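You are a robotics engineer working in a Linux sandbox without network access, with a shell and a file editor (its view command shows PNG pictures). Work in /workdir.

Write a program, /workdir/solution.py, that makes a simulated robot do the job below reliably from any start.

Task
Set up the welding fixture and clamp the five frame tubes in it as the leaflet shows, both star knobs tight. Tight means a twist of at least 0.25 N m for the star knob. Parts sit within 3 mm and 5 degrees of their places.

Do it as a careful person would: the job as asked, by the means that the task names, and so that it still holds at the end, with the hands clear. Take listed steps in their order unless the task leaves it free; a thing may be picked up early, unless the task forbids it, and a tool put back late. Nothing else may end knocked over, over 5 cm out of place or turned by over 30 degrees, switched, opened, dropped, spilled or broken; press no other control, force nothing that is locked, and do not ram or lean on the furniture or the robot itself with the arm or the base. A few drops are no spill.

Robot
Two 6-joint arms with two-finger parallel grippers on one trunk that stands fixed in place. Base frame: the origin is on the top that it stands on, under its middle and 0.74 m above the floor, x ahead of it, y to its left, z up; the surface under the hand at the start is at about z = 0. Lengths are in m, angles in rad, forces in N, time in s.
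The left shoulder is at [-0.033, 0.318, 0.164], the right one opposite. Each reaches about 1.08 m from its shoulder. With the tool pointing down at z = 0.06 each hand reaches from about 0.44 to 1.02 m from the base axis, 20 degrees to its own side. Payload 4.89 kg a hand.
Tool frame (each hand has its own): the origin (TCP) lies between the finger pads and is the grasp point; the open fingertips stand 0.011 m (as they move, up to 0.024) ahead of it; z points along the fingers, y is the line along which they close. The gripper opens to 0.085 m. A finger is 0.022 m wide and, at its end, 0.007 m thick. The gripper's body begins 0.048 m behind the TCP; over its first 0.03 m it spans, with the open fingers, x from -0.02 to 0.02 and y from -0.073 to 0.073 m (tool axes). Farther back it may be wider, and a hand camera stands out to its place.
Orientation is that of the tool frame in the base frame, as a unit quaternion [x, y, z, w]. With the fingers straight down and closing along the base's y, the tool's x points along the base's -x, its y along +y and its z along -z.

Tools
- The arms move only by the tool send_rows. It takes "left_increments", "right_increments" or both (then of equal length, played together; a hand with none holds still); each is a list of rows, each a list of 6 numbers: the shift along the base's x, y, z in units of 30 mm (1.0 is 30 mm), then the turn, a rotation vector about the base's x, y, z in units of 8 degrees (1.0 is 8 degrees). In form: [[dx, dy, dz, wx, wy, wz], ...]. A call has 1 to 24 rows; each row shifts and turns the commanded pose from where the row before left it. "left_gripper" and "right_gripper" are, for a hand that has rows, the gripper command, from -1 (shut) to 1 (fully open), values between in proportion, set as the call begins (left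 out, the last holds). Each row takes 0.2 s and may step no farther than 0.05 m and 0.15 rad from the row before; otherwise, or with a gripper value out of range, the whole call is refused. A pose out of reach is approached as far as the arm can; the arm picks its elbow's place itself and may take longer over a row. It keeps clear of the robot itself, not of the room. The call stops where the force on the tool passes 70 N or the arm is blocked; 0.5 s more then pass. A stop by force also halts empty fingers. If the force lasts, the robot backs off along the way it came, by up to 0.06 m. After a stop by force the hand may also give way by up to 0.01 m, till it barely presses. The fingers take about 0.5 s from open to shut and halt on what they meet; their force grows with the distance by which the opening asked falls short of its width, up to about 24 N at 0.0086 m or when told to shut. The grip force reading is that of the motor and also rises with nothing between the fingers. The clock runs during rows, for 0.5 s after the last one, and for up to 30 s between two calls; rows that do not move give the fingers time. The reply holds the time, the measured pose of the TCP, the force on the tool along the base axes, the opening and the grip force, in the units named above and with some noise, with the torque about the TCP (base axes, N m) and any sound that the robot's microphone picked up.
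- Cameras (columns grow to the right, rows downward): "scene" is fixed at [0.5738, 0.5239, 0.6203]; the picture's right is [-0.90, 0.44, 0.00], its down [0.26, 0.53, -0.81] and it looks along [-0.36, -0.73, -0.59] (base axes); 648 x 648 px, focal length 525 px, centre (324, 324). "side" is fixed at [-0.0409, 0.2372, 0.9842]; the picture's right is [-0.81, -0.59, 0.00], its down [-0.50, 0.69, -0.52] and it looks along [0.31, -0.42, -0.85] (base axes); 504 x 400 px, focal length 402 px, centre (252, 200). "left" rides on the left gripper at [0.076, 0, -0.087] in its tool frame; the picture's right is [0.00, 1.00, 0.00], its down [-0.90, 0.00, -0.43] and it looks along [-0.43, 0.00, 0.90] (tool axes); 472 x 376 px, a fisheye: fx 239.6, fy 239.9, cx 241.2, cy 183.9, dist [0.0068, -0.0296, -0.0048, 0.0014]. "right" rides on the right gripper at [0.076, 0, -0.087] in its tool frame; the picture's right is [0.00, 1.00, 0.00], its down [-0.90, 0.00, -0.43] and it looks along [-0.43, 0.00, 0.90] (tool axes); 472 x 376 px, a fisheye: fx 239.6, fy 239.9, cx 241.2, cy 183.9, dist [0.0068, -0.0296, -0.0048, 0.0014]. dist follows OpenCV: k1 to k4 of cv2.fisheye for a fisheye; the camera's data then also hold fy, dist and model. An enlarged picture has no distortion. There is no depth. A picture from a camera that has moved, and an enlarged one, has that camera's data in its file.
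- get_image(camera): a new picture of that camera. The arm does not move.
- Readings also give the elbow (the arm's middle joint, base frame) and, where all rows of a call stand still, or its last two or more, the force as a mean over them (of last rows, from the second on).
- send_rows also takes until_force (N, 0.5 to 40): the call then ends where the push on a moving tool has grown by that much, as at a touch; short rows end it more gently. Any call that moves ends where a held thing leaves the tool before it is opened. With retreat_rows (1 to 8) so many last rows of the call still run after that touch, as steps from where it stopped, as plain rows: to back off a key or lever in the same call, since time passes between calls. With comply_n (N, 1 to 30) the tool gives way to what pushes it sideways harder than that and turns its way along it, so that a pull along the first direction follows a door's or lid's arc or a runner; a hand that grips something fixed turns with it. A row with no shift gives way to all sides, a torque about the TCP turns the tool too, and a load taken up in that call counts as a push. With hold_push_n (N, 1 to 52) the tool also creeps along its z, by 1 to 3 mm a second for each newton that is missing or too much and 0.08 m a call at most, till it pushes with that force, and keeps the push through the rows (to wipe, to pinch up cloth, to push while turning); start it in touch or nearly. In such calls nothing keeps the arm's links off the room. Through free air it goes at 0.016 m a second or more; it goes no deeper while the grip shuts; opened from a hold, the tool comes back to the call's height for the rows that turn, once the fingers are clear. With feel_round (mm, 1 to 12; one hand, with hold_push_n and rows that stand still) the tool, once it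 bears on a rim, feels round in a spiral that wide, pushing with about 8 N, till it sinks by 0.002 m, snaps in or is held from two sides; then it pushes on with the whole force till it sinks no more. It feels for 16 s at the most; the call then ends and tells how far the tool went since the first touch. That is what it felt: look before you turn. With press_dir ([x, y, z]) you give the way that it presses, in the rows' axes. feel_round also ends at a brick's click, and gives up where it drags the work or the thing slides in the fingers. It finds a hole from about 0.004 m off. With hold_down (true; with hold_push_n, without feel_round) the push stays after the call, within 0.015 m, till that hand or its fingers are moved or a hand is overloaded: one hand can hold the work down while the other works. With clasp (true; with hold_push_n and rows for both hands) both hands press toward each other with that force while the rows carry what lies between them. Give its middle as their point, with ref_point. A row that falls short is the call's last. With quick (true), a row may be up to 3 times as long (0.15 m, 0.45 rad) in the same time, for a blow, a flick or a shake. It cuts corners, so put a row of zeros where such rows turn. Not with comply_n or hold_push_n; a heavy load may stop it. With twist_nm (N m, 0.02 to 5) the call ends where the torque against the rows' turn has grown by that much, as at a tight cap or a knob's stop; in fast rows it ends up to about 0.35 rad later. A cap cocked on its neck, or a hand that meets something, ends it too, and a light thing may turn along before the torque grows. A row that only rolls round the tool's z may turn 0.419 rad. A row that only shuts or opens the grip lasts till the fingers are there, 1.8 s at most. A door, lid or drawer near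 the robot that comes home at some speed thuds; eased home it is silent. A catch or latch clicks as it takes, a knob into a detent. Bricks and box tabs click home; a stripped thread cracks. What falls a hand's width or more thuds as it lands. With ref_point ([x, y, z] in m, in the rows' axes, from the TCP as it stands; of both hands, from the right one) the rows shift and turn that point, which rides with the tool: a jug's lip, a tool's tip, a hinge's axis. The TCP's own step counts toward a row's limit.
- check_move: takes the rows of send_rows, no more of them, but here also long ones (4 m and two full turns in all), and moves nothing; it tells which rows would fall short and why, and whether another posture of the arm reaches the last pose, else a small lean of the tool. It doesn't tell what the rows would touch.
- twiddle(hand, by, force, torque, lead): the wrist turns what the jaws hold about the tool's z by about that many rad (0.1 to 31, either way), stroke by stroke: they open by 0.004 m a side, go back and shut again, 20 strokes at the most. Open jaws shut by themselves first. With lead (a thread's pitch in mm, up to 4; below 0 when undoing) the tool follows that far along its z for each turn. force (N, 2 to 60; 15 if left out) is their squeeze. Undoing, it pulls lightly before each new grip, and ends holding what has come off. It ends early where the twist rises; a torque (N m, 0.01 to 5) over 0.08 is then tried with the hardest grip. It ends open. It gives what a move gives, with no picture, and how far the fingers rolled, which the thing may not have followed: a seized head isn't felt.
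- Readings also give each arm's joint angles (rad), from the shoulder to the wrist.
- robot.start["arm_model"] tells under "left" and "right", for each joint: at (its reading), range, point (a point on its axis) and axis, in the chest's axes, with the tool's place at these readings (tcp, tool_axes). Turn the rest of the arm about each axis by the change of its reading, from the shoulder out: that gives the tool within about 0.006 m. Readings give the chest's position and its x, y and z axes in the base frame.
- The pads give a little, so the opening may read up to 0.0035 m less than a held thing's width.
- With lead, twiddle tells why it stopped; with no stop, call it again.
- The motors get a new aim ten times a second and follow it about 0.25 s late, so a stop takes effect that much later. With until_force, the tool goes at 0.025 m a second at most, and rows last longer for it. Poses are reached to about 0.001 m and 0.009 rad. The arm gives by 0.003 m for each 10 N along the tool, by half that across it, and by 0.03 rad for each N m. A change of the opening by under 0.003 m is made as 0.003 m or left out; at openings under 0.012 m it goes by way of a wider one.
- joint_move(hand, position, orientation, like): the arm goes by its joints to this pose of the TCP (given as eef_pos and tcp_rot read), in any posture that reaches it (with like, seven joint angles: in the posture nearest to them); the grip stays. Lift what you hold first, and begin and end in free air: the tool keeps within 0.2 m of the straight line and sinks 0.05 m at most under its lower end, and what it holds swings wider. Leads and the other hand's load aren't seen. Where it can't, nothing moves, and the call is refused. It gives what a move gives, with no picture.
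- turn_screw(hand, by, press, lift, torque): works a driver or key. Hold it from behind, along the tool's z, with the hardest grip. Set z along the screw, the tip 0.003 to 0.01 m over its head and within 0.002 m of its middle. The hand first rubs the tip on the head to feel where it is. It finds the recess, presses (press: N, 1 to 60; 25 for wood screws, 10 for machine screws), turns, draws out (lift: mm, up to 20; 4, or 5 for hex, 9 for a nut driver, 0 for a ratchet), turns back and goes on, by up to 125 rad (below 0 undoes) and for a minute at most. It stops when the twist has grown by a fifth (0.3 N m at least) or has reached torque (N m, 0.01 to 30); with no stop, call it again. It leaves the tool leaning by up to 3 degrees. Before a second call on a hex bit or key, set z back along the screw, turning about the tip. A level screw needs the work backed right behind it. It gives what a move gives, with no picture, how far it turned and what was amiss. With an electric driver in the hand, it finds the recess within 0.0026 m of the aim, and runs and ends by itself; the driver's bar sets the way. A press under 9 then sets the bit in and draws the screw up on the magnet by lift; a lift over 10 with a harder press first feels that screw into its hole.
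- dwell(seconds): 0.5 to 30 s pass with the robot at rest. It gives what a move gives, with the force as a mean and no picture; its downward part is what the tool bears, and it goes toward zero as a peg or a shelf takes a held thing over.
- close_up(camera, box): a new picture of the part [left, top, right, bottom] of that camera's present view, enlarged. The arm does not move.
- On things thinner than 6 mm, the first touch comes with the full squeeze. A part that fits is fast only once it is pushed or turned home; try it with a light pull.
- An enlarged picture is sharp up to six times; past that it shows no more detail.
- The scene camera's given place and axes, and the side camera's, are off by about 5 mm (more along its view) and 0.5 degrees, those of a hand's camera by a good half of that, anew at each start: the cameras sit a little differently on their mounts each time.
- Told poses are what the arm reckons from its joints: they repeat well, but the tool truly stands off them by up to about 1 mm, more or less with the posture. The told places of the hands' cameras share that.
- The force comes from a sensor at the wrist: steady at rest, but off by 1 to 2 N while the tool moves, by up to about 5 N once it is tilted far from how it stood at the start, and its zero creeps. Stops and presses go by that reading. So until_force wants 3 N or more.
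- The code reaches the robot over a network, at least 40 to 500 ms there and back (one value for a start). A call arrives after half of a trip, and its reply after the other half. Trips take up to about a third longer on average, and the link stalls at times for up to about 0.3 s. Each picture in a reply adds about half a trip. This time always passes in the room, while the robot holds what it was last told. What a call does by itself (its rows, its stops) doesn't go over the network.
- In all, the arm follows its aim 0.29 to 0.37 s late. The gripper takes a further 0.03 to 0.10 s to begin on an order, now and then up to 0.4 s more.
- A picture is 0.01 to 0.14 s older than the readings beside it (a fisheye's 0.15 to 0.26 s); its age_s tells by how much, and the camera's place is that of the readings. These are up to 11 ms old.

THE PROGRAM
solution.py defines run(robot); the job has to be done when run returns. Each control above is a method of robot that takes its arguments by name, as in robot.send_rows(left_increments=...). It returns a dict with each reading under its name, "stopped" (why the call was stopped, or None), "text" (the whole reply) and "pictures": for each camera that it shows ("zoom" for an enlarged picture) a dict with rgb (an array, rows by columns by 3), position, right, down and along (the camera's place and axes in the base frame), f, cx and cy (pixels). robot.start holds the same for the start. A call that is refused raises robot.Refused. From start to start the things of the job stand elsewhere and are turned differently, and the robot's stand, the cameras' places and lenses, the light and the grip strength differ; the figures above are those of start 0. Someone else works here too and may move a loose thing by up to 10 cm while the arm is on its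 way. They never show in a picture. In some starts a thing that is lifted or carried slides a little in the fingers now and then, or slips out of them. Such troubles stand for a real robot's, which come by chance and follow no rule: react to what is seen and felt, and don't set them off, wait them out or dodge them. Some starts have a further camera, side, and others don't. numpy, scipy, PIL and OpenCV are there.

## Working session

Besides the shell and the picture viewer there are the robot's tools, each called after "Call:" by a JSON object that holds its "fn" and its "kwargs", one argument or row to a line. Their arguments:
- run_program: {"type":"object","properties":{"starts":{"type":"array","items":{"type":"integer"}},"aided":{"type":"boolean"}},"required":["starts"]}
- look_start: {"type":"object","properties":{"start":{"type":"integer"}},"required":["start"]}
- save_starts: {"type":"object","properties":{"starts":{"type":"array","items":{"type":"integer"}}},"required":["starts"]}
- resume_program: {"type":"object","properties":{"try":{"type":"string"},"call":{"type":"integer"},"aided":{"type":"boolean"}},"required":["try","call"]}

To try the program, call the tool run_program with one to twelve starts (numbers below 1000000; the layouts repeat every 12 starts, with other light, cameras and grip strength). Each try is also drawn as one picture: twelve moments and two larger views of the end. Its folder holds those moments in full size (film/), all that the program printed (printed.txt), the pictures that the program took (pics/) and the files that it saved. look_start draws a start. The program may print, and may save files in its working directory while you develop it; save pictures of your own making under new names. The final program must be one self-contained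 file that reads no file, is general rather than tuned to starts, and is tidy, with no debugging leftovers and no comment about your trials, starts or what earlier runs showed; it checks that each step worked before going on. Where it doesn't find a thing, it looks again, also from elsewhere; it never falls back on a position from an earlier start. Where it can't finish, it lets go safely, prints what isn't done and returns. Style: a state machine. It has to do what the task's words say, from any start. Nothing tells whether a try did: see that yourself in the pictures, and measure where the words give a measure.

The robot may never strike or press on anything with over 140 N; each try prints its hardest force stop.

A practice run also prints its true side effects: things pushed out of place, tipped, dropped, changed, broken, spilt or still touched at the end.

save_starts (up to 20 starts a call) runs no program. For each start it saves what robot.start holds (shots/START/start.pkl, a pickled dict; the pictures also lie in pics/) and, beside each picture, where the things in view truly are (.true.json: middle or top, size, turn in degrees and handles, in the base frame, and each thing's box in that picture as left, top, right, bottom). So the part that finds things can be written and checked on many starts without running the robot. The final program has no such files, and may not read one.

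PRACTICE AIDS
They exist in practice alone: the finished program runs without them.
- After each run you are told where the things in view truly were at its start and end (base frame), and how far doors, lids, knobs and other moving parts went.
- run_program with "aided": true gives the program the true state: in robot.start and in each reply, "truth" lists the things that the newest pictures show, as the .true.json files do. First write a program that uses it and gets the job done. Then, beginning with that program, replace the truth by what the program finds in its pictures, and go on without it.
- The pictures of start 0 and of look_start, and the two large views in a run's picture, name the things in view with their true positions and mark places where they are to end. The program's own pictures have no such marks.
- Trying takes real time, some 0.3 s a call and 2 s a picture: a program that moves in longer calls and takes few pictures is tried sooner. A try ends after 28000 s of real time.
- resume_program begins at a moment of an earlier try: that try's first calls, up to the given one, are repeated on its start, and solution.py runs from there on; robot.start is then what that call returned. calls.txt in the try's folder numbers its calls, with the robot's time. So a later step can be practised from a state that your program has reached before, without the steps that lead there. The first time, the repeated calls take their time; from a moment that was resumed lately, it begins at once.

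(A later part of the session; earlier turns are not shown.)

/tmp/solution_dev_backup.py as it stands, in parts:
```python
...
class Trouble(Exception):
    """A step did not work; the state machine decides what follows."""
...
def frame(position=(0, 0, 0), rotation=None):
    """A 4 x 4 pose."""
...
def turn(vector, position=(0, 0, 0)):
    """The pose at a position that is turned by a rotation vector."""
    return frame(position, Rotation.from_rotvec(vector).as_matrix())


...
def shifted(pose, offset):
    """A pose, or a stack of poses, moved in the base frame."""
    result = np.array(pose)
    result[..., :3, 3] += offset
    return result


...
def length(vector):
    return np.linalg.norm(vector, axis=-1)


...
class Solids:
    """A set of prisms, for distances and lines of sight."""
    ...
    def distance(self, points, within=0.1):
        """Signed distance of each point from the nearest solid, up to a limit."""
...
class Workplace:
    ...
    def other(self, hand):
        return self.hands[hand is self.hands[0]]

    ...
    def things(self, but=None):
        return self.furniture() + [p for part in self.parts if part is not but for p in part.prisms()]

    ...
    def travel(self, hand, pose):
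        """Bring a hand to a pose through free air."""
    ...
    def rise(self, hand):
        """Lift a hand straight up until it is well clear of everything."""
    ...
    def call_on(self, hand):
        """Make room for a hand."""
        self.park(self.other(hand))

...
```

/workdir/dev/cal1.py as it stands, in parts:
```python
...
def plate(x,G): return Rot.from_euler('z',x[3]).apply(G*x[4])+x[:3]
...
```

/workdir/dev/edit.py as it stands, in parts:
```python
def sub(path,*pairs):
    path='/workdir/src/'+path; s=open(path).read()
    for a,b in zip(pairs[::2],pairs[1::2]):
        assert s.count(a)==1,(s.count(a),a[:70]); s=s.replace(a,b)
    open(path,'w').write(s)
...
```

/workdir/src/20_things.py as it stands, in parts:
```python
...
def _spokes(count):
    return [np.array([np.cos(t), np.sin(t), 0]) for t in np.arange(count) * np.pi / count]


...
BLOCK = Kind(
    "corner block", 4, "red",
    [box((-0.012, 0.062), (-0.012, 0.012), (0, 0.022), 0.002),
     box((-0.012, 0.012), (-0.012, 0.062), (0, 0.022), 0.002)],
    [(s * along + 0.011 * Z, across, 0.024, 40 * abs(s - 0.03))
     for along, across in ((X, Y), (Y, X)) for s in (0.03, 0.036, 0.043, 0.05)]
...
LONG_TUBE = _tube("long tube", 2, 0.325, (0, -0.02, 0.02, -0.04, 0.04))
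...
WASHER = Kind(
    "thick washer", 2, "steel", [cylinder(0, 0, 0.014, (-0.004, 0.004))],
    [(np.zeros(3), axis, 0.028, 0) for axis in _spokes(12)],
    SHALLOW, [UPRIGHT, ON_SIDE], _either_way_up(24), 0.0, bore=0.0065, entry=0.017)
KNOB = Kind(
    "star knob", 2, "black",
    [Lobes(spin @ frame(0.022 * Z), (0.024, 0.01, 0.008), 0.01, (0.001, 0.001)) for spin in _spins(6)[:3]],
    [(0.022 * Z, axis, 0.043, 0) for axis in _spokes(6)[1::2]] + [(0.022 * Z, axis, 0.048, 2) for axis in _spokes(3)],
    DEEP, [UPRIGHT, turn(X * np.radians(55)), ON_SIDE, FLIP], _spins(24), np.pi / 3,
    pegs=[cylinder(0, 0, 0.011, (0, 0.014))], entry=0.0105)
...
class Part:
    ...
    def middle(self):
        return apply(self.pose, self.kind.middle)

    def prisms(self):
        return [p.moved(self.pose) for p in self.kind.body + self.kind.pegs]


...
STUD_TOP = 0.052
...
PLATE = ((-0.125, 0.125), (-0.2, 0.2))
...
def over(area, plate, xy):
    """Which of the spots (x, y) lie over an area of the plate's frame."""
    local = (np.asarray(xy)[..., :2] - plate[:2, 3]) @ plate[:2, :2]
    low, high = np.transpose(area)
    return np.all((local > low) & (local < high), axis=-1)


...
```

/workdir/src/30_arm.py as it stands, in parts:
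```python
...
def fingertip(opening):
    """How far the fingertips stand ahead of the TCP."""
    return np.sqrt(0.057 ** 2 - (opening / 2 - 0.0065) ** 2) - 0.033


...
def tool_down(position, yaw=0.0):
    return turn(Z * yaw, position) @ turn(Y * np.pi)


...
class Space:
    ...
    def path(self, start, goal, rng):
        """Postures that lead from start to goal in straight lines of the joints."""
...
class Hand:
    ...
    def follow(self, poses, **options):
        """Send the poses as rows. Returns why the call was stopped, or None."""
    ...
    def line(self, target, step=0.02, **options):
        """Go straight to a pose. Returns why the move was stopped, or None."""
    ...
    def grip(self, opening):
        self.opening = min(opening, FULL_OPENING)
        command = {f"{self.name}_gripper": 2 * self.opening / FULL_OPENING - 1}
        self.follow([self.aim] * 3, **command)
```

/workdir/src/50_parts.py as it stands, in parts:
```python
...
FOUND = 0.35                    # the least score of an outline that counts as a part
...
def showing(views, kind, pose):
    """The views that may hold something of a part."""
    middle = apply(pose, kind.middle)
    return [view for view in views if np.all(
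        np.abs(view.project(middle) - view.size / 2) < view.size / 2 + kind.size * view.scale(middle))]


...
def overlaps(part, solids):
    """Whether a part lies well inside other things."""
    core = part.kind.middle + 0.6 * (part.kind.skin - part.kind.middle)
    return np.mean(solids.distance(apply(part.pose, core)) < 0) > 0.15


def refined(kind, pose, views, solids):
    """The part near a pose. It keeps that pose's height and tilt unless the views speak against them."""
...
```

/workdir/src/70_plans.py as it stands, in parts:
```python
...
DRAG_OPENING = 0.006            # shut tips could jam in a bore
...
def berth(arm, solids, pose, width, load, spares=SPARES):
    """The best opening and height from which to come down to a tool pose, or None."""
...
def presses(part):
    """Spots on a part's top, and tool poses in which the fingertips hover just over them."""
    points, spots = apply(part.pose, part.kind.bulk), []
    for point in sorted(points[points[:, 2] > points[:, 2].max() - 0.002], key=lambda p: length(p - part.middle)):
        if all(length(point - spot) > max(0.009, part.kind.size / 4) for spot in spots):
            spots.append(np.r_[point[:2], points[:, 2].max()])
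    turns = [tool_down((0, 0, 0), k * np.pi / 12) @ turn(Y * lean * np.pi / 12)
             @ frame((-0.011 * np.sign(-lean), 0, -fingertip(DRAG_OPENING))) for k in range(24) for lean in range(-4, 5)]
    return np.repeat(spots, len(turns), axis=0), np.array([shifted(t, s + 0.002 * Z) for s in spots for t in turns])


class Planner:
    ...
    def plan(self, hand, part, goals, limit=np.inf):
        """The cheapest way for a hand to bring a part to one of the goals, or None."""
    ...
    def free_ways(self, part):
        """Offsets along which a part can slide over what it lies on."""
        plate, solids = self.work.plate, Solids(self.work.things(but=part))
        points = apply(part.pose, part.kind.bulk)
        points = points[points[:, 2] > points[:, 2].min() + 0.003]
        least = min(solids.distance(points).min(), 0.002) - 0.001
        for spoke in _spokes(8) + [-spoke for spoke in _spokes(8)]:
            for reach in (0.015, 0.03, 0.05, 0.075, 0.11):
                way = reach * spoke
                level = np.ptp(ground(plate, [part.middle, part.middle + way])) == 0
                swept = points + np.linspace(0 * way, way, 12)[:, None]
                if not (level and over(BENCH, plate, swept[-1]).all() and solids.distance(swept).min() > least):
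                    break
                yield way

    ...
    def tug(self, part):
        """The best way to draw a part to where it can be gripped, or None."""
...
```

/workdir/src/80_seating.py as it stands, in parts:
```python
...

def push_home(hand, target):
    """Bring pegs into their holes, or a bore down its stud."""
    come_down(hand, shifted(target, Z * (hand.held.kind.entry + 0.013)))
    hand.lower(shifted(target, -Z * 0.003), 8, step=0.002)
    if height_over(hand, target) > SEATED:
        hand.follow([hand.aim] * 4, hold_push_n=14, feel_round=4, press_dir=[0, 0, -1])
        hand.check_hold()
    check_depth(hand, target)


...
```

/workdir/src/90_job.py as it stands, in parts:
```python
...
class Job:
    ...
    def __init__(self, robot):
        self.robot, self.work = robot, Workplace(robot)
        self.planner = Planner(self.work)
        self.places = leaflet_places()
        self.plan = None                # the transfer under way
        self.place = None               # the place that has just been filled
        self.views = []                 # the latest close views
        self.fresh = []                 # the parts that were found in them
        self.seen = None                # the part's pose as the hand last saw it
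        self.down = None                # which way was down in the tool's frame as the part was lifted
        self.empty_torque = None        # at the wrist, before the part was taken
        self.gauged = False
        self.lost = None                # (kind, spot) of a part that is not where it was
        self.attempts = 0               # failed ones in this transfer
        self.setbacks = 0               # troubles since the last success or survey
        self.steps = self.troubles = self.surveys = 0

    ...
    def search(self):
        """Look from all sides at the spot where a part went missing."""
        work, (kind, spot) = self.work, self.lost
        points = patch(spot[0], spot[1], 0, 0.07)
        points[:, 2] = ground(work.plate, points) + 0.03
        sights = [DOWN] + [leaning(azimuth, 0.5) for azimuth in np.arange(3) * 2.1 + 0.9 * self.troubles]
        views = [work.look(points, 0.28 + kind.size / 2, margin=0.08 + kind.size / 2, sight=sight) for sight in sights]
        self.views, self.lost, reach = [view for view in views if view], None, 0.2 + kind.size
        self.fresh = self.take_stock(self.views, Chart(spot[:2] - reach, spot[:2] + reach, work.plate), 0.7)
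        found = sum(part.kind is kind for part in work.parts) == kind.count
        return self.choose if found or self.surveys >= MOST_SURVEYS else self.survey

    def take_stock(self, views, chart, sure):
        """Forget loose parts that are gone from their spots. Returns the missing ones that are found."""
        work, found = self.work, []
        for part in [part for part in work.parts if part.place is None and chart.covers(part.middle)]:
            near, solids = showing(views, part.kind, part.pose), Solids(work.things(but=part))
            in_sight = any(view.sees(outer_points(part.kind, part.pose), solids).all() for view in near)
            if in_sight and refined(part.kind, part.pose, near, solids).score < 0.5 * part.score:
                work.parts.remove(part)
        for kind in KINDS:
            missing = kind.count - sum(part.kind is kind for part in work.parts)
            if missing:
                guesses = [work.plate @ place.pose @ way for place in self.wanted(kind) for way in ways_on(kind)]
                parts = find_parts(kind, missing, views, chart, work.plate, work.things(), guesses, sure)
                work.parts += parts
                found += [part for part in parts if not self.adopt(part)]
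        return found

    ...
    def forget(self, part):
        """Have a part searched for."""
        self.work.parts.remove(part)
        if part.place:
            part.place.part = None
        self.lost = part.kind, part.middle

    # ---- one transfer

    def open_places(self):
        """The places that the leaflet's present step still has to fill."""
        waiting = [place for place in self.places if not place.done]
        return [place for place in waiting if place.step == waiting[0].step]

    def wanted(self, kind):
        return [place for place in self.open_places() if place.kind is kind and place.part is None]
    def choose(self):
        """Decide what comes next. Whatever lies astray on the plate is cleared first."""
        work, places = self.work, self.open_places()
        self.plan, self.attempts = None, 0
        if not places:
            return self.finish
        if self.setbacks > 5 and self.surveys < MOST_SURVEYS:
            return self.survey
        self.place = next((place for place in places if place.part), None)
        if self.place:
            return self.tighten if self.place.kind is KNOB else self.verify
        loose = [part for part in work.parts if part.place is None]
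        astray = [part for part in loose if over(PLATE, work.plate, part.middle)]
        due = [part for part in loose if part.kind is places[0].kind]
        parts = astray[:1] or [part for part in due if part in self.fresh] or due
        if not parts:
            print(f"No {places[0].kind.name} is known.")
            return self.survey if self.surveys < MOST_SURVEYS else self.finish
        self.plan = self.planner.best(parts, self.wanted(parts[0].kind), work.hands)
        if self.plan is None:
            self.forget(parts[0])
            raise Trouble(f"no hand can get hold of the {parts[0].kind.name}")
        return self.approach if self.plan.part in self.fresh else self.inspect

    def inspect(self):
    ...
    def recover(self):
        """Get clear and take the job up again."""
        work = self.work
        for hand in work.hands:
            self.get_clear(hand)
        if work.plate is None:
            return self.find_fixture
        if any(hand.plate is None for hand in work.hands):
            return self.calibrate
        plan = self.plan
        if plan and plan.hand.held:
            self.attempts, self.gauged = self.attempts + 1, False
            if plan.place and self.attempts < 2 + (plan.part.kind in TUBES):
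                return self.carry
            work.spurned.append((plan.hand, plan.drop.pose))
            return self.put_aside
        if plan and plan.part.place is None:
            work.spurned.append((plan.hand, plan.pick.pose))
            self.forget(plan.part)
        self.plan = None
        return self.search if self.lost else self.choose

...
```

```bash
cd /workdir && cat src/50_parts.py; cat dev/exp_drag.py dev/dropper.py dev/opt.py dev/trace.py
```

```text
# ------------------------------------------------------------------ finding the parts

FOUND = 0.35                    # the least score of an outline that counts as a part
# How far a pose may be off: three shifts and three turns.
LYING = np.array([0.02, 0.02, 0, 0, 0, 0.5])
NEARLY_LYING = np.array([0.02, 0.02, 0.002, 0.02, 0.02, 0.5])
TUMBLED = np.array([0.02, 0.02, 0.005, 0.1, 0.1, 0.5])
ANYHOW = np.array([0.02, 0.02, 0.02, 0.3, 0.3, 0.5])


def outline(view, kind, pose, whole):
    """Points of a part, in its frame, that make its outline in a view, and their normals."""
    pieces, scale = [], view.scale(apply(pose, kind.middle))
    spacing = np.clip(8 / scale, 0.002, 0.004)
    for corners in kind.hulls if whole else kind.coloured(pose[2, :3]):
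        pixels = view.project(apply(pose, corners))
        order = cv2.convexHull(pixels.astype(np.float32), returnPoints=False).ravel()
        sides = np.roll(pixels[order], -1, axis=0) - pixels[order]
        pieces.append((corners[order], pixels[order], unit(sides)[:, ::-1] * (1, -1)))
    all_points, all_normals = [], []
    for corners, pixels, normals in pieces:
        sides = np.roll(corners, -1, axis=0) - corners
        spans = np.minimum(length(sides), length(np.roll(pixels, -1, axis=0) - pixels) / scale)
        ends = np.cumsum(spans)
        stations = np.arange(spacing / 2, ends[-1], spacing)
        k = np.searchsorted(ends, stations)
        points = corners[k] + sides[k] * (1 - (ends[k] - stations) / spans[k])[:, None]
        outside = view.project(apply(pose, points)) + normals[k] * 0.001 * scale
        free = np.all([np.max(outside @ n.T - np.sum(p * n, axis=1), axis=1) > 0 for _, p, n in pieces], axis=0)
        all_points.append(points[free])
        all_normals.append(normals[k][free])
    if kind.bore and abs(pose[2, 2]) > 0.7:
        side = np.sign(pose[2, 2])
        points, normals = rims(view, pose, Z * side * kind.body[0].half[2], kind.bore)
        all_points.append(points)
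        all_normals.append(-side * normals)
    return np.vstack(all_points), np.vstack(all_normals)


def visible_outline(view, kind, pose, solids, whole=False):
    points, normals = outline(view, kind, pose, whole)
    pegs = [peg.moved(pose) for peg in kind.pegs]
    seen = view.sees(apply(pose, points), Solids(solids.prisms + pegs) if pegs else solids, border=6)
    return points[seen], normals[seen]


def showing(views, kind, pose):
    """The views that may hold something of a part."""
    middle = apply(pose, kind.middle)
    return [view for view in views if np.all(
        np.abs(view.project(middle) - view.size / 2) < view.size / 2 + kind.size * view.scale(middle))]


def score(kind, pose, views, solids):
    """How well the part's colour ends at its outline: on the whole, and on its worst side.

    Before things of the same colour, an edge in the picture has to do instead.
    """
    steps, sides, agreement = [], [], []
    for view in views:
        for point, normal, shown in kind.marks:
            point = apply(pose, point[None])
            if angle(pose[:3, :3] @ normal, view.pose[:3, 3] - point[0]) < 0.8 and view.sees(point, solids)[0]:
                colour = view.sample(view.colours[kind.colour], view.project(point)[None])[0, 0]
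                agreement.append(1 - abs(colour - shown))
        points, normals = visible_outline(view, kind, pose, solids)
        if len(points):
            points = apply(pose, points)
            across = normals * np.maximum(0.0025 * view.scale(points), 2)[:, None]
            pixels = view.project(points)
            beside = np.array([pixels - across, pixels + across])
            inner, outer = view.sample(view.colours[kind.colour], beside)
            step = inner - outer
            doubtful = np.any([view.shows(solids, kind.colour, side) for side in beside], axis=0)
            if doubtful.any():
                step = np.where(doubtful, inner * np.clip(2 * view.sharpness(points, normals) - 0.7, 0, 1), step)
            steps.append(step)
            way = normals @ view.pose[:2, :2].T
            sides.append(np.floor(np.arctan2(way[:, 1], way[:, 0]) * 4 / np.pi))
    if sum(map(len, steps)) < 12:
        return 0.0
    steps, sides = np.concatenate(steps), np.concatenate(sides)
    worst = min(steps[sides == k].mean() for k in set(sides) if np.sum(sides == k) > 1)
    return float(2 * steps.mean() + worst) / 3 * min(1, 0.5 + 0.7 * np.mean(agreement or [1]))


def fit(kind, pose, views, solids, play, reaches=(0.007, 0.004, 0.002, 0.0012), axes=np.eye(3)):
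    """The pose near a given one that best fits the part's outline in the views.

    The play tells how far the given pose may be off, along and about the axes.
    """
    middle, x = apply(pose, kind.middle), np.zeros(6)

    def posed(x):
        return shifted(turn_about(middle, axes @ (x * play)[3:]) @ pose, axes @ (x * play)[:3])

    for reach in reaches:
        found, now = [], posed(x)
        for view in views:
            points, normals = visible_outline(view, kind, now, solids)
            if len(points):
                pixels, weights = view.edges(apply(now, points), normals, reach, view.colours[kind.colour])
                noise = np.hypot(0.5, reach / 4 * view.scale(apply(now, points)))
                found.append((view, points, normals, pixels, weights, noise))

        def misfit(x):
            rows, moved = [x], posed(x)
            for view, points, normals, pixels, weights, noise in found:
                off = np.sum(normals * (view.project(apply(moved, points)) - pixels), axis=1) / noise
                rows.append(0.5 * weights * off / (1 + off ** 2) ** 0.3)
            return np.concatenate(rows)

        x = optimize.least_squares(misfit, x, method="lm", ftol=1e-3).x
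    return posed(x)


def slide(kind, pose, view, downs):
    """Where a part now sits that had this pose in the fingers; None if it has not moved.

    It can only have slid down, in one of these directions of the tool's frame, and turned
    between the pads. Its silhouette is tried on the picture's edges for all such moves,
    and a move has to earn its place by a clearly better match.
    """
    axes, pinch = view.tool[:3, :3], apply(view.tool, 0.012 * Z)
    ways = unit(np.linspace(*downs, 1 + int(angle(*downs) / 0.3))[::-1] * (1, 0, 1)) @ axes.T
    falls, drifts, ways = (np.array(column) for column in zip(*itertools.product(
        np.arange(26) / 1000, np.linspace(-1, 1, 7), ways)))
    levers = np.cross(apply(pose, kind.middle) - pinch, ways) @ axes[:, 1]
    best = -np.inf, None
    for pitch in np.radians(np.arange(-60, 61, 2)):
        turned = turn_about(pinch, pitch * axes[:, 1]) @ pose
        points, normals = visible_outline(view, kind, turned, Solids([]), whole=True)
        shifts = falls[:, None] * ways + drifts[:, None] * np.cross(axes[:, 1], ways) * (0.001 + 0.012 * abs(pitch))
        moved = (falls > 0.0015) | (pitch != 0)
        doubt = 0.07 * moved + 3 * falls + 0.02 * np.abs(drifts)
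        doubt += abs(pitch) * np.where(levers * np.sign(pitch) > 0.006, 0.15, 0.6)
        if len(points) > 12:
            merit = view.sharpness(apply(turned, points) + shifts[:, None], normals).mean(1) - doubt
            k = np.argmax(merit)
            if merit[k] > best[0]:
                best = merit[k], shifted(turned, shifts[k]) if falls[k] > 0.0025 or abs(pitch) > 0.1 else None
    return best[1]


def footprints(kind, rest, yaw):
    """Stencils of the part seen from above, of a band round it, and of the grain of its outline."""
    pose = kind.resting(rest, yaw, 0, 0, 0)
    offsets = Chart.stencil(kind.size + 0.014)
    inside = np.zeros(offsets.shape[:2], np.uint8)
    for corners in kind.hulls:
        cells = (apply(pose, corners)[:, 1::-1] - offsets[0, 0]) / Chart.PITCH
        cv2.fillConvexPoly(inside, cv2.convexHull(np.int32(cells * 16)), 1, shift=4)
    distance = ndimage.distance_transform_edt(inside == 0) * Chart.PITCH
    core, band = ndimage.binary_erosion(inside), (distance > 0.002) & (distance < 0.009)
    a, b = np.gradient(ndimage.gaussian_filter(inside.astype(float), 0.6))
    return core / core.sum(), band / band.sum(), np.array([a * a - b * b, 2 * a * b]) / np.sum(a * a + b * b)


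def proposals(kind, rest, views, chart, solids, lift=0.0, by_edges=False):
    """Poses at which the views, laid flat at the part's height, show its shape in its colour.

    Before things of the same colour only its edges can give it away.
    """
    height = lift + np.mean([apply(rest, c)[:, 2].mean() + 0.002 for c in kind.coloured(rest[2, :3])])
    sums, weights = np.zeros((4, *chart.shape), np.float32), np.zeros((2, *chart.shape), np.float32)
    for view in views:
        seen = chart.seen(view, solids, height)
        masks = np.array([seen & chart.clear_of(view, solids, kind.colour, height), seen])
        sums[:2] += masks * chart.lay(view, view.colours[kind.colour], height)
        weights += masks
        if by_edges and seen.any():
            sums[2:] += seen * chart.grain(view, height)
    telling, colour, *grain = sums / np.maximum(weights, 1)[[0, 1, 1, 1]]
    upright = abs(rest[2, 2]) > 0.99
    period = kind.period if upright or kind in TUBES else 2 * np.pi
    yaws = np.arange(0, period + 1e-6, min(0.008 / kind.size, 0.25))
    best, best_yaw = np.zeros((2, *chart.shape))
    for yaw in yaws:
        core, band, rim = footprints(kind, rest, yaw)
        match = correlate((telling + colour) / 2 if by_edges else telling, core - band)
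        if by_edges:
            match += correlate(colour, core) * sum(map(correlate, grain, rim))
        best_yaw[match > best] = yaw
        best = np.maximum(best, match)
    peaks = np.argwhere((best == ndimage.maximum_filter(best, 9)) & (best > 0.2))
    peaks = sorted(map(tuple, peaks), key=lambda cell: -best[cell])
    return [kind.resting(rest, best_yaw[cell], *chart.xy[cell], chart.ground[cell]) for cell in peaks]


def overlaps(part, solids):
    """Whether a part lies well inside other things."""
    core = part.kind.middle + 0.6 * (part.kind.skin - part.kind.middle)
    return np.mean(solids.distance(apply(part.pose, core)) < 0) > 0.15


def refined(kind, pose, views, solids):
    """The part near a pose. It keeps that pose's height and tilt unless the views speak against them."""
    pose = fit(kind, pose, views, solids, LYING)
    parts = [Part(kind, pose, score(kind, pose, views, solids))]
    if len(views) > 1 and 0.1 < parts[0].score < 0.65:
        pose = fit(kind, pose, views, solids, ANYHOW)
        if apply(pose, kind.corners)[:, 2].min() > -0.0025:
            parts.append(Part(kind, pose, score(kind, pose, views, solids) - 0.12))
    return max(parts, key=lambda part: part.score)


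def lying(kind, count, views, chart, plate, things):
    """Possible parts of a kind that lie on the bench or the rack as they usually do."""
    solids, found = Solids(things), []

    def possible(pose):
        above_bench = apply(pose, kind.corners)[:, 2].min() > -0.006
        return above_bench and over(BENCH, plate, pose[:3, 3]) and not overlaps(Part(kind, pose), solids)

    for rest in kind.rests[:kind.usual] + [UPRIGHT] * (kind in PLUGS):
        poses = proposals(kind, rest, views, chart, solids)
        poses = itertools.islice(filter(possible, poses), 2 * count + 2)
        found += [refined(kind, pose, showing(views, kind, pose), solids) for pose in poses]
    return found


def settled(kind, pose, chart, relief):
    """The pose in which a part, let down at this one, comes to rest on a relief."""
    weight = apply(pose, kind.bulk.mean(0))
    points, tilt = apply(pose, kind.bulk) - weight, np.zeros(3)
    steps = np.array(list(itertools.product((0, -1, 1, -3, 3), (0, -1, 1, -3, 3), [0])))
    for size in [0.03] * 10 + [0.01] * 3:
        tilts = tilt + size * steps
        tilted = points @ Rotation.from_rotvec(tilts).as_matrix().transpose(0, 2, 1)
        heights = np.max(relief[chart.cells(weight + tilted)] - tilted[..., 2], axis=1)
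        best = np.argmin(heights + 0.002 * length(tilts))
        tilt = tilts[best]
    return shifted(turn_about(weight, tilt) @ pose, Z * (heights[best] - weight[2]))


def tumbled(kind, count, views, chart, plate, things):
    """Possible parts of a kind that lie any way up, also across or on top of other things."""
    solids, starts = Solids(things), []
    relief = chart.relief(solids)
    reliefs = relief, ndimage.grey_erosion(relief, 5)
    for rest, lift in itertools.product(kind.rests, (0, 0.016, 0.032)):
        poses = proposals(kind, rest, views, chart, solids, lift, by_edges=True)[:count + 2]
        spins = _spins(6 if kind is KNOB and abs(rest[2, 2]) < 0.9 else 1)      # it looks round from above
        for pose, spin, heights in itertools.product(poses, spins, reliefs):
            middle = frame(apply(pose, kind.middle))
            start = settled(kind, middle @ spin @ inverse(middle) @ pose, chart, heights)
            new = all(np.abs(apply(start, kind.skin) - apply(other, kind.skin)).max() > 0.005 for other in starts)
            if new and over(BENCH, plate, start[:3, 3]) and start[2, 3] < 0.15:
                starts.append(start)

    def fitted(pose, reaches):
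        near = showing(views, kind, pose)
        pose = fit(kind, pose, near, solids, TUMBLED, reaches)
        points = apply(pose, kind.bulk)
        gap = min(solids.distance(points).min(), points[:, 2].min())
        return Part(kind, pose, score(kind, pose, near, solids) - 0.05 - 40 * max(abs(gap) - 0.003, 0))

    rough = sorted((fitted(start, (0.007, 0.004)) for start in starts), key=lambda part: -credit(part, plate))
    return [fitted(part.pose, (0.004, 0.002, 0.0012)) for part in rough[:8 + 4 * count]]


def credit(part, plate):
    """A candidate's score, less where a shadow between the parts on the plate could pass for it."""
    shady = part.kind is KNOB and over(PLATE, plate, part.middle) and part.middle[2] < plate[2, 3] + STUD_TOP
    return part.score - 0.25 * shady


def find_parts(kind, count, views, chart, plate, things, guesses, sure):
    """Up to so many parts of a kind, each with room of its own. The search goes on until all are sure."""
    expected = [refined(kind, pose, showing(views, kind, pose), Solids(things)) for pose in guesses]
    found = list(expected)
    for search in (lying, tumbled):
        found += search(kind, count, views, chart, plate, things)
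        parts = []
        for part in sorted(found, key=lambda part: -credit(part, plate) - 0.12 * (part in expected)):
            taken = Solids(things + [p for other in parts for p in other.prisms()])
            if credit(part, plate) > FOUND and len(parts) < count and not overlaps(part, taken):
                parts.append(part)
        if len(parts) == count and min(credit(part, plate) for part in parts) > sure:
            break
    return parts



np.set_printoptions(precision=3,suppress=True,linewidth=200)
BYNAME={k.name:k for k in KINDS}
def parts_from(T):
    parts=[]
    for t in T:
        if t['name'] not in BYNAME: continue
        k=BYNAME[t['name']]; yaw=np.radians(t['yaw']); c=np.array(t['centre'])
        if k is BLOCK: R=turn(Z*yaw)@(k.rests[0] if t['tilt']>10 else np.eye(4))
        elif k is PIN: R=turn(Z*yaw)@(turn(Y*np.pi/2) if t['tilt']>10 else np.eye(4))
        elif k in TUBES: R=turn(Z*yaw)@turn(Y*np.pi/2)
        else: R=turn(Z*yaw)
        R[:3,3]=0; m=(k.corners.min(0)+k.corners.max(0))/2
        parts.append(Part(k,shifted(R,c-apply(R,m))))
    return parts
def run(robot):
    open('/workdir/dev/opt.py').close()
    w=Workplace(robot); T=robot.start['truth']; w.parts=parts_from(T)
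    w.plate=frame((.405,[p for p in w.parts if p.kind is BLOCK and abs(p.pose[2,2])>.99 and abs(p.middle[0]-.377)<.002][0].middle[1]*0+YC,.04)); w.choose_parking()
    for h in w.hands: h.plate=w.plate
    def where(kind,c):
        v=robot.close_up(camera=h.name,box=[86,38,386,338]); v2=robot.get_image(camera='scene')
        T=[t for t in v['truth']+v2['truth'] if t['name']==kind.name]
        t=min(T,key=lambda t:length(np.array(t['centre'])-c)); return np.array(t['centre']),t['yaw'],t['tilt']
    for kind,lean,push in TESTS:
        P=[p for p in w.parts if p.kind is kind and apply(p.pose,kind.corners)[:,2].min()<.004]
        if kind is PIN: P=[p for p in P if abs(p.pose[2,2])<.5] or P
        part=max(P,key=lambda p:min(Solids(w.things(but=p)).distance(apply(p.pose,kind.skin)).min(),.04)-.1*abs(length(p.middle[:2]-w.hands[int(p.middle[1]>0)].arm.shoulder[:2])-.5))
        h=w.hands[int(part.middle[1]>0)]; S=Solids(w.things(but=part))
        ways=[.035*np.array([np.cos(a),np.sin(a),0]) for a in np.arange(16)*np.pi/8]
        way=max(ways,key=lambda d:S.distance(apply(shifted(part.pose,d),kind.skin)).min())
        pts=apply(part.pose,kind.bulk); top=pts[pts[:,2]>pts[:,2].max()-.001].mean(0)
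        best=None
        for yaw in np.arange(24)*np.pi/12:
            pose=tool_down((0,0,0),yaw)@turn(Y*lean); edge=np.array([.011*np.sign(-pose[2,0])*(abs(lean)>.1),0,fingertip(0)])
            pose=shifted(pose,top-apply(pose,edge)); q,c=strain(h.arm,pose[None],MOST_TILT,0)
            b=np.isfinite(c[0]) and berth(h.arm,w.obstacles(h,but=part),pose,0,NO_LOAD)
            if b and (best is None or b.cost+c[0]+abs(q[0,5])*.3<best[0]): best=b.cost+c[0]+abs(q[0,5])*.3,b
        if best is None: print('no berth',kind.name); continue
        b=best[1]; w.call_on(h); h.grip(0.0); w.travel(h,b.hover); c0=where(kind,part.middle)
        h.line(shifted(b.pose,Z*.008),until_force=5); st=h.line(shifted(b.pose,-Z*.004),step=.001,until_force=3); z0=h.pose[2,3]-b.pose[2,3]
        h.follow([h.aim]*4,hold_push_n=push,press_dir=[0,0,-1]); z1=h.pose[2,3]-b.pose[2,3]; f1=h.read('force')
        st2=h.line(shifted(h.aim,way),step=.004,hold_push_n=push,press_dir=[0,0,-1]); f2=h.read('force'); z2=h.pose[2,3]-b.pose[2,3]
        h.line(shifted(h.aim,Z*.07)); h.take_bearings(); c1=where(kind,part.middle+way); d=c1[0]-c0[0]
        print(f'{kind.name} lean {lean} push {push}: moved {d@unit(way)*1000:.0f} of 35, aside {length(np.cross(d,unit(way)))*1000:.0f}, yaw {c0[1]}->{c1[1]} tilt {c0[2]}->{c1[2]} z {z0*1000:.1f} {z1*1000:.1f} {z2*1000:.1f} F',f1,f2,st2 or '')
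        part.pose=shifted(part.pose,d)
YC=-.44
TESTS=[(WASHER,0,5),(WASHER,.6,5),(WASHER,-.6,10),(BAR,0,5),(BAR,.9,8),(SHORT_TUBE,0,5),(SHORT_TUBE,.8,10),(LONG_TUBE,0,8),(LONG_TUBE,.5,15),(PIN,0,5),(BLOCK,0,6)]

# ---- development only: drop parts on purpose
_rng=[None]; _drops=[0]; _gl3=Hand.glide
_P={'corner block':0.12,'long tube':0.2,'short tube':0.25,'stop pin':0.2,'clamp bar':0.35,'thick washer':0.4,'star knob':0.45}
def _glide3(h,q,target=None):
    if _rng[0] is None: _rng[0]=np.random.default_rng(int(h.robot.start['pictures']['scene']['rgb'].sum()))
    r=_rng[0]
    if h.held and target is not None and _state[0]=='carry' and not _J.gauged and _J.attempts==0 and _drops[0]<7 and r.random()<_P[h.held.kind.name]:
        f=r.uniform(0.25,1.0); _gl3(h,h.joints+f*(q-h.joints)); _drops[0]+=1
        _print(f'DROP {h.held.kind.name} at',np.round(apply(h.load,h.held.kind.middle)-_J.work.plate[:3,3],2),'call',_calls[0]); L('   >> DROP',h.held.kind.name,apply(h.load,h.held.kind.middle))
        h.grip(h.width+0.012); h.grip(0)
        raise Trouble('dropped')
    _gl3(h,q,target)
Hand.glide=_glide3
cv2.setNumThreads(1)


# ---- development only: tracing and checkpoints
import pickle,time,os
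np.set_printoptions(precision=4,suppress=True,linewidth=200)
_log=open('trace.txt','w'); _J=None; _calls=[0]; _truth=[]; _fits=[]; RESUME=None
def L(*a): print(*a,file=_log,flush=True)
class _Robot:
    def __init__(s,r): s.r=r; s.start=r.start; s.Refused=r.Refused
    def __getattr__(s,n):
        def f(**k):
            rep=getattr(s.r,n)(**k); _calls[0]+=1
            if 'truth' in rep and rep['truth']: _truth[:]=rep['truth']
            opts={a:(round(float(b),2) if 'gripper' in a else b) for a,b in k.items() if 'increments' not in a and a not in('box',)}
            if 'leant' in rep['text']: _print('LEANT call',_calls[0],_state[0],[l for l in rep['text'].split('\n') if 'leant' in l]); L('   LEANT',rep['left_joint angles'],rep['right_joint angles'])
            if n in('twiddle',) or 'leant' in rep['text'] or 'heard' in rep['text'] or rep.get('stopped') or 'hold_push_n' in k or 'until_force' in k or 'twist_nm' in k or any('gripper' in a for a in k):
                h='left' if any(a.startswith('left') for a in k) or k.get('hand')=='left' else 'right'
                extra=[l for l in rep['text'].split('\n') if not l.startswith(('left_','right_','chest','clock','truth')) and 'joints allow' not in l]
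                L('     ',_calls[0],n,opts,np.array(rep[h+'_eef_pos']),'F',np.round(rep[h+'_force'],1),'T',np.round(rep[h+'_torque'],2),'w',rep[h+'_width'],' '.join(extra).replace('the force on the tool changed by as much as was asked; the commanded pose now lies on the row\'s line, as far along as the tool got','TOUCH')[:500])
            return rep
        return f
def _dump(v): return dict(rgb=v.rgb,told=v.told,f=v.focal,c=v.centre,tool=v.tool,balls=v.balls,arms=[(p.pose,p.half,p.radius) for p in v.arms.prisms],name=v.camera.name,error=v.camera.error,grey=v.camera.grey)
_nv=[0]; _snap=Workplace.snap
def _snap2(s,hand,points):
    v=_snap(s,hand,points); v.n=_nv[0]; _nv[0]+=1; os.makedirs('views',exist_ok=True)
    d=_dump(v); d.update(state=_state[0],truth=list(_truth),down=_J.down,parts=[(p.kind.name,p.pose,p.place is not None) for p in s.parts],plate=s.plate,hplate=hand.plate,held=hand.held and (hand.held.kind.name,hand.held.pose),target=_J.plan and (_J.plan.part.kind.name,_J.plan.target,_J.plan.part.pose),lost=_J.lost and (_J.lost[0].name,_J.lost[1]))
    pickle.dump(d,open(f'views/{v.n}.pkl','wb')); return v
Workplace.snap=_snap2
def _terr(kind,pose):
    c=apply(pose,(kind.corners.min(0)+kind.corners.max(0))/2)
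    T=sorted([t for t in _truth if t['name']==kind.name and length(c-t['centre'])<0.04],key=lambda t:length(c-t['centre']))
    return '' if not T else f"truth_err {np.round((c-T[0]['centre'])*1000,1)} tilt {T[0]['tilt']}"
_fh=slide
def slide(kind,pose,view,downs):
    p=_fh(kind,pose,view,downs); q=pose if p is None else p; s,r=difference(pose,q); A=view.tool[:3,:3]
    s=(apply(q,kind.middle)-apply(pose,kind.middle))@A
    L(f'   held v{view.n}',_terr(kind,pose),*(() if p is None else (f'SLID {np.round(s*1000,1)} turn {np.degrees(r@A)[1]:.0f} ->',_terr(kind,q)))); _fits.append((view.n,kind.name,q)); return p
_ib=imbalance
def imbalance(h,t):
    v=_ib(h,t); L(f'   imbalance {1000*v:.0f}'); return v
_sc=score
def score(kind,pose,views,solids):
    v=_sc(kind,pose,views,solids)
    if _state[0] in('inspect','approach','verify','tighten','audit') and len(views)==1:
        L(f'   {_state[0]} v{views[0].n} {kind.name} score {v:.2f}/{_J.plan.part.score if _J.plan else 0:.2f} at {np.round(apply(pose,kind.middle),3)}',_terr(kind,pose)); _fits.append((views[0].n,kind.name,pose))
    return v
_ts=Job.take_stock
def _ts2(j,views,chart,sure):
    before=list(j.work.parts); t=time.process_time(); r=_ts(j,views,chart,sure)
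    L(f'   stock v{views[0].n}-{views[-1].n} {time.process_time()-t:.0f}s gone',[p.kind.name for p in before if p not in j.work.parts])
    for p in j.work.parts:
        if p not in before:
            _fits.extend((v.n,p.kind.name,p.pose) for v in views)
            if len(before): L(f'   found {p.kind.name} {p.score:.2f} {np.round(p.middle,3)} up {np.round(p.pose[2,:3],2)}',_terr(p.kind,p.pose),'ADOPTED' if p.place else '')
    return r
Job.take_stock=_ts2
_gl=Hand.glide
def _gl2(h,q,target=None):
    q0=h.joints
    try: _gl(h,q,target)
    except Trouble as e:
        L('   glide',h.name,q0,'->',q,'got',h.joints,' '.join(l for l in h.readings['text'].split('\n') if not l.startswith(('left_','right_','chest','clock','truth')))[:600]); raise
Hand.glide=_gl2
_state=['']; _step=Job.step
def _save(j):
    w=j.work
    return dict(calls=_calls[0],plate=w.plate,hands=[(h.aim,h.opening,h.plate,h.camera.error,h.camera.grey,h.camera.mount,h.camera.focal,h.camera.centre,h.camera.size) for h in w.hands],
      parts=[(p.kind.name,p.pose,p.place and j.places.index(p.place),p.score) for p in w.parts],done=[p.done for p in j.places],start={k:v for k,v in j.robot.start.items()})
_checks={}
def _step2(j,state):
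    _state[0]=state.__name__; t=time.time()
    if state.__name__=='choose':
        c=_save(j); _checks[_calls[0]]=c
        if len(_checks)>1: c.pop('start')
        pickle.dump(_checks,open('checks.pkl','wb'))
    L(state.__name__,'call',_calls[0],'clock',j.work.readings['clock'])
    nxt=_step(j,state)
    if state.__name__ in('choose','inspect','put_aside') and j.plan:
        p=j.plan; L(f"   plan {p.hand.name} {p.part.kind.name} {np.round(p.part.middle,3)} -> {p.place.label if p.place else np.round(p.target[:3,3],2)} cost {p.cost:.1f} tilt {np.degrees(angle(p.pick.pose[:3,2],-Z)):.0f}/{np.degrees(angle(p.drop.pose[:3,2],-Z)):.0f}")
    if state.__name__=='survey': L('   known',[(p.kind.name[-4:],round(p.score,2)) for p in j.work.parts if p.place is None])
    if nxt and nxt.__name__=='recover': L('   TROUBLE')
    pickle.dump(_fits,open('fits.pkl','wb'))
    return nxt
Job.step=_step2
_print=print
def print(*a,**k):
    _print(*a,**k)
    if 'file' not in k: _print('   >>',*a,file=_log,flush=True)
def run(robot):
    global _J
    r=_Robot(robot); t0=time.time()
    if RESUME:
        C=pickle.load(open(f'/workdir/runs/{RESUME[0]}/checks.pkl','rb')); c=C[RESUME[1]]; now=robot.start
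        r.start={**C[min(C)]['start'],**{k:v for k,v in now.items() if k not in('pictures','arm_model')}}; _calls[0]=RESUME[1]
    j=_J=Job(r); w=j.work
    if not RESUME: j.run()
    else:
        w.plate=c['plate']; w.choose_parking(); j.surveys=1
        for h,d in zip(w.hands,c['hands']): h.aim,h.opening,h.plate,h.camera.error,h.camera.grey,h.camera.mount,h.camera.focal,h.camera.centre,h.camera.size=d
        for n,pose,pl,*sc in c['parts']:
            p=Part({k.name:k for k in KINDS}[n],pose,sc[0] if sc else 0.6); w.parts.append(p)
            if pl is not None: p.place=j.places[pl]; p.place.part=p
        for p,d in zip(j.places,c['done']): p.done=d
        state=j.choose
        while state: state=j.step(state)
    import resource; print(f'real {time.time()-t0:.0f}s cpu {time.process_time():.0f}s troubles {j.troubles} mem {resource.getrusage(0).ru_maxrss//1024}')
```

```bash
cd /workdir && cat dev/edit.py dev/lint.py && python - <<'EOF'
import sys; sys.path.insert(0,'/workdir/dev')
from edit import *
sub('50_parts.py',
'''def credit(part, plate):
    """A candidate's score, less where a shadow between the parts on the plate could pass for it."""
    shady = part.kind is KNOB and over(PLATE, plate, part.middle) and part.middle[2] < plate[2, 3] + STUD_TOP
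    return part.score - 0.25 * shady


def find_parts(kind, count, views, chart, plate, things, guesses, sure):
    """Up to so many parts of a kind, each with room of its own. The search goes on until all are sure."""
    expected = [refined(kind, pose, showing(views, kind, pose), Solids(things)) for pose in guesses]
    found = list(expected)
    for search in (lying, tumbled):
        found += search(kind, count, views, chart, plate, things)
        parts = []
        for part in sorted(found, key=lambda part: -credit(part, plate) - 0.12 * (part in expected)):
            taken = Solids(things + [p for other in parts for p in other.prisms()])
            if credit(part, plate) > FOUND and len(parts) < count and not overlaps(part, taken):
                parts.append(part)
        if len(parts) == count and min(credit(part, plate) for part in parts) > sure:
            break
    return parts
''',
'''def credit(part, plate):
    """A candidate's score, less where a shadow on the plate, or what sits on a stud, could pass for it."""
    height = part.middle[2] - plate[2, 3]
    doubtful = part.kind is KNOB and height < STUD_TOP or part.kind is WASHER and height > 0.044
    return part.score - 0.25 * (doubtful and over(PLATE, plate, part.middle))


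def times_missed(part, misses):
    """How often a loose part of this kind could not be had at this spot."""
    return sum(miss.kind is part.kind and length(miss.middle - part.middle) < 0.015 for miss in misses if not part.place)


def find_parts(kind, count, views, chart, plate, things, guesses, misses, sure):
    """Up to so many parts of a kind, each with room of its own. The search goes on until all are sure."""
    expected = [refined(kind, pose, showing(views, kind, pose), Solids(things)) for pose in guesses]
    found = list(expected)

    def rank(part):
        return credit(part, plate) + (0.12 if part in expected else -0.1 * times_missed(part, misses))

    for search in (lying, tumbled):
        found += search(kind, count, views, chart, plate, things)
        parts = []
        for part in sorted(found, key=rank, reverse=True):
            taken = Solids(things + [p for other in parts for p in other.prisms()])
            if credit(part, plate) > FOUND and len(parts) < count and not overlaps(part, taken):
                parts.append(part)
        if len(parts) == count and all(min(rank(part), credit(part, plate)) > sure for part in parts):
            break
    return parts
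''')
sub('70_plans.py',
'''    turns = [tool_down((0, 0, 0), k * np.pi / 12) @ turn(Y * lean * np.pi / 12)
             @ frame((-0.011 * np.sign(-lean), 0, -fingertip(DRAG_OPENING))) for k in range(24) for lean in range(-4, 5)]
''',
'''    turns = [tool_down((0, 0, 0), k * np.pi / 12) @ turn(Y * lean * np.pi / 12)
             @ frame((0.011 * np.sign(lean), 0, -fingertip(DRAG_OPENING))) for k in range(24) for lean in range(-4, 5)]
''',
'''        least = min(solids.distance(points).min(), 0.002) - 0.001
        for spoke in _spokes(8) + [-spoke for spoke in _spokes(8)]:
''',
'''        least = min(solids.distance(points).min(), 0.002) - 0.001
        if least < -0.005:              # it stands in a hole
            return
        for spoke in _spokes(8) + [-spoke for spoke in _spokes(8)]:
''')
sub('80_seating.py',
'''def push_home(hand, target):''',
'''def draw_along(tug):
    """Press the fingertips on a part's top and draw it over what it lies on."""
    hand, kind, over_it = tug.hand, tug.part.kind, tug.berth.pose
    depth = 0.016 if kind is BLOCK else 0.006               # a block rocks on its pegs
    early = hand.line(shifted(over_it, Z * 0.003), step=0.005, until_force=4)
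    if early or not hand.line(shifted(over_it, -Z * depth), step=0.001, until_force=3):
        raise Trouble(f"the fingertips did not find the top of the {kind.name}")
    push = {"hold_push_n": 8 if kind is LONG_TUBE else 6, "press_dir": [0, 0, -1]}
    hand.follow([hand.aim] * 4, **push)
    hand.line(shifted(hand.aim, tug.way), step=0.004, until_force=15, **push)


def push_home(hand, target):''')
sub('90_job.py',
'''        self.place = None               # the place that has just been filled
''',
'''        self.tug = None                 # or else the drag that has to go before it
        self.place = None               # the place that has just been filled
''',
'''        self.attempts = 0               # failed ones in this transfer
''',
'''        self.misses = []                # parts that could not be had where they seemed to be
        self.attempts = 0               # failed ones in this transfer
''',
'''        found = sum(part.kind is kind for part in work.parts) == kind.count
''',
'''        found = sum(part.kind is kind and not self.doubts(part) for part in work.parts) == kind.count
''',
'''        """Forget loose parts that are gone from their spots. Returns the missing ones that are found."""
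''',
'''        """Forget loose parts that are gone or in doubt. Returns the missing ones that are found."""
''',
'''            if in_sight and refined(part.kind, part.pose, near, solids).score < 0.5 * part.score:
''',
'''            if self.doubts(part) or in_sight and refined(part.kind, part.pose, near, solids).score < 0.5 * part.score:
''',
'''work.things(), guesses, sure)''','''work.things(), guesses, self.misses, sure)''',
'''        self.lost = part.kind, part.middle

''',
'''        self.lost = part.kind, part.middle

    def miss(self, part):
        self.misses.append(replace(part))
        self.forget(part)

    def doubts(self, part):
        return times_missed(part, self.misses) > 2

''',
'''        if self.plan is None:
            self.forget(parts[0])
            raise Trouble(f"no hand can get hold of the {parts[0].kind.name}")
        return self.approach if self.plan.part in self.fresh else self.inspect
''',
'''        part = self.plan.part if self.plan else parts[0]
        awkward = self.plan is None or times_missed(part, self.misses) % 3 == 2
        self.tug = self.planner.tug(part) if awkward and part in self.fresh else None
        if self.tug:
            return self.drag
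        if self.plan is None:
            self.miss(part)
            raise Trouble(f"no hand can get hold of the {part.kind.name}")
        return self.approach if part in self.fresh else self.inspect

    def drag(self):
        """Draw a part that cannot be gripped where it lies to a better spot, and look for it there."""
        work, tug, self.plan = self.work, self.tug, None
        work.call_on(tug.hand)
        tug.hand.grip(DRAG_OPENING)
        work.travel(tug.hand, tug.berth.hover)
        work.spurned.append((tug.hand, tug.berth.pose))
        self.miss(tug.part)
        draw_along(tug)
        self.lost = tug.part.kind, tug.part.middle + tug.way
        if tug.hand.line(shifted(tug.hand.aim, Z * tug.berth.lift), until_force=15):
            raise Trouble("the hand caught on something as it rose")
        work.rise(tug.hand)
        return self.search
''',
'''            work.spurned.append((plan.hand, plan.pick.pose))
            self.forget(plan.part)
''',
'''            work.spurned.append((plan.hand, plan.pick.pose))
            self.miss(plan.part)
''')
EOF
./build.sh && python dev/lint.py; grep -n "find_parts" dev/*.py | grep -v plain_v1 | head
```

```text
def sub(path,*pairs):
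    path='/workdir/src/'+path; s=open(path).read()
    for a,b in zip(pairs[::2],pairs[1::2]):
        assert s.count(a)==1,(s.count(a),a[:70]); s=s.replace(a,b)
    open(path,'w').write(s)
def between(path,a,b,new):
    path='/workdir/src/'+path; s=open(path).read(); assert s.count(a)==1,(s.count(a),a)
    i=s.index(a); j=s.index(b,i+1) if b else len(s); open(path,'w').write(s[:i]+new+s[j:])
import ast,builtins,sys,glob
src=''.join(open(f).read() for f in sorted(glob.glob('/workdir/src/*.py'))); T=ast.parse(src)
defs=set(dir(builtins)); attrs=set(); loads=set(); top={}
for n in ast.walk(T):
    if isinstance(n,(ast.FunctionDef,ast.ClassDef)): defs.add(n.name); top[n.name]=n.lineno
    elif isinstance(n,ast.Name): (loads if isinstance(n.ctx,ast.Load) else defs).add(n.id)
    elif isinstance(n,ast.arg): defs.add(n.arg)
    elif isinstance(n,ast.alias): defs.add(n.asname or n.name); top[n.asname or n.name]=0
    elif isinstance(n,ast.ExceptHandler) and n.name: defs.add(n.name)
    elif isinstance(n,ast.Attribute) and isinstance(n.ctx,ast.Load): attrs.add(n.attr)
print('undefined',loads-defs); print('unused',[d for d in defs-set(dir(builtins)) if d not in loads|attrs and not d.startswith('__')])
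print('long',[i+1 for i,l in enumerate(src.split('\n')) if len(l)>120])
2484 solution.py
undefined set()
unused ['_']
long [1355]
dev/t_find.py:11:    for k in KINDS: w.parts+=find_parts(k,k.count,sur+cal['right'],chart,w.plate,w.things(),[],FOUND)
```

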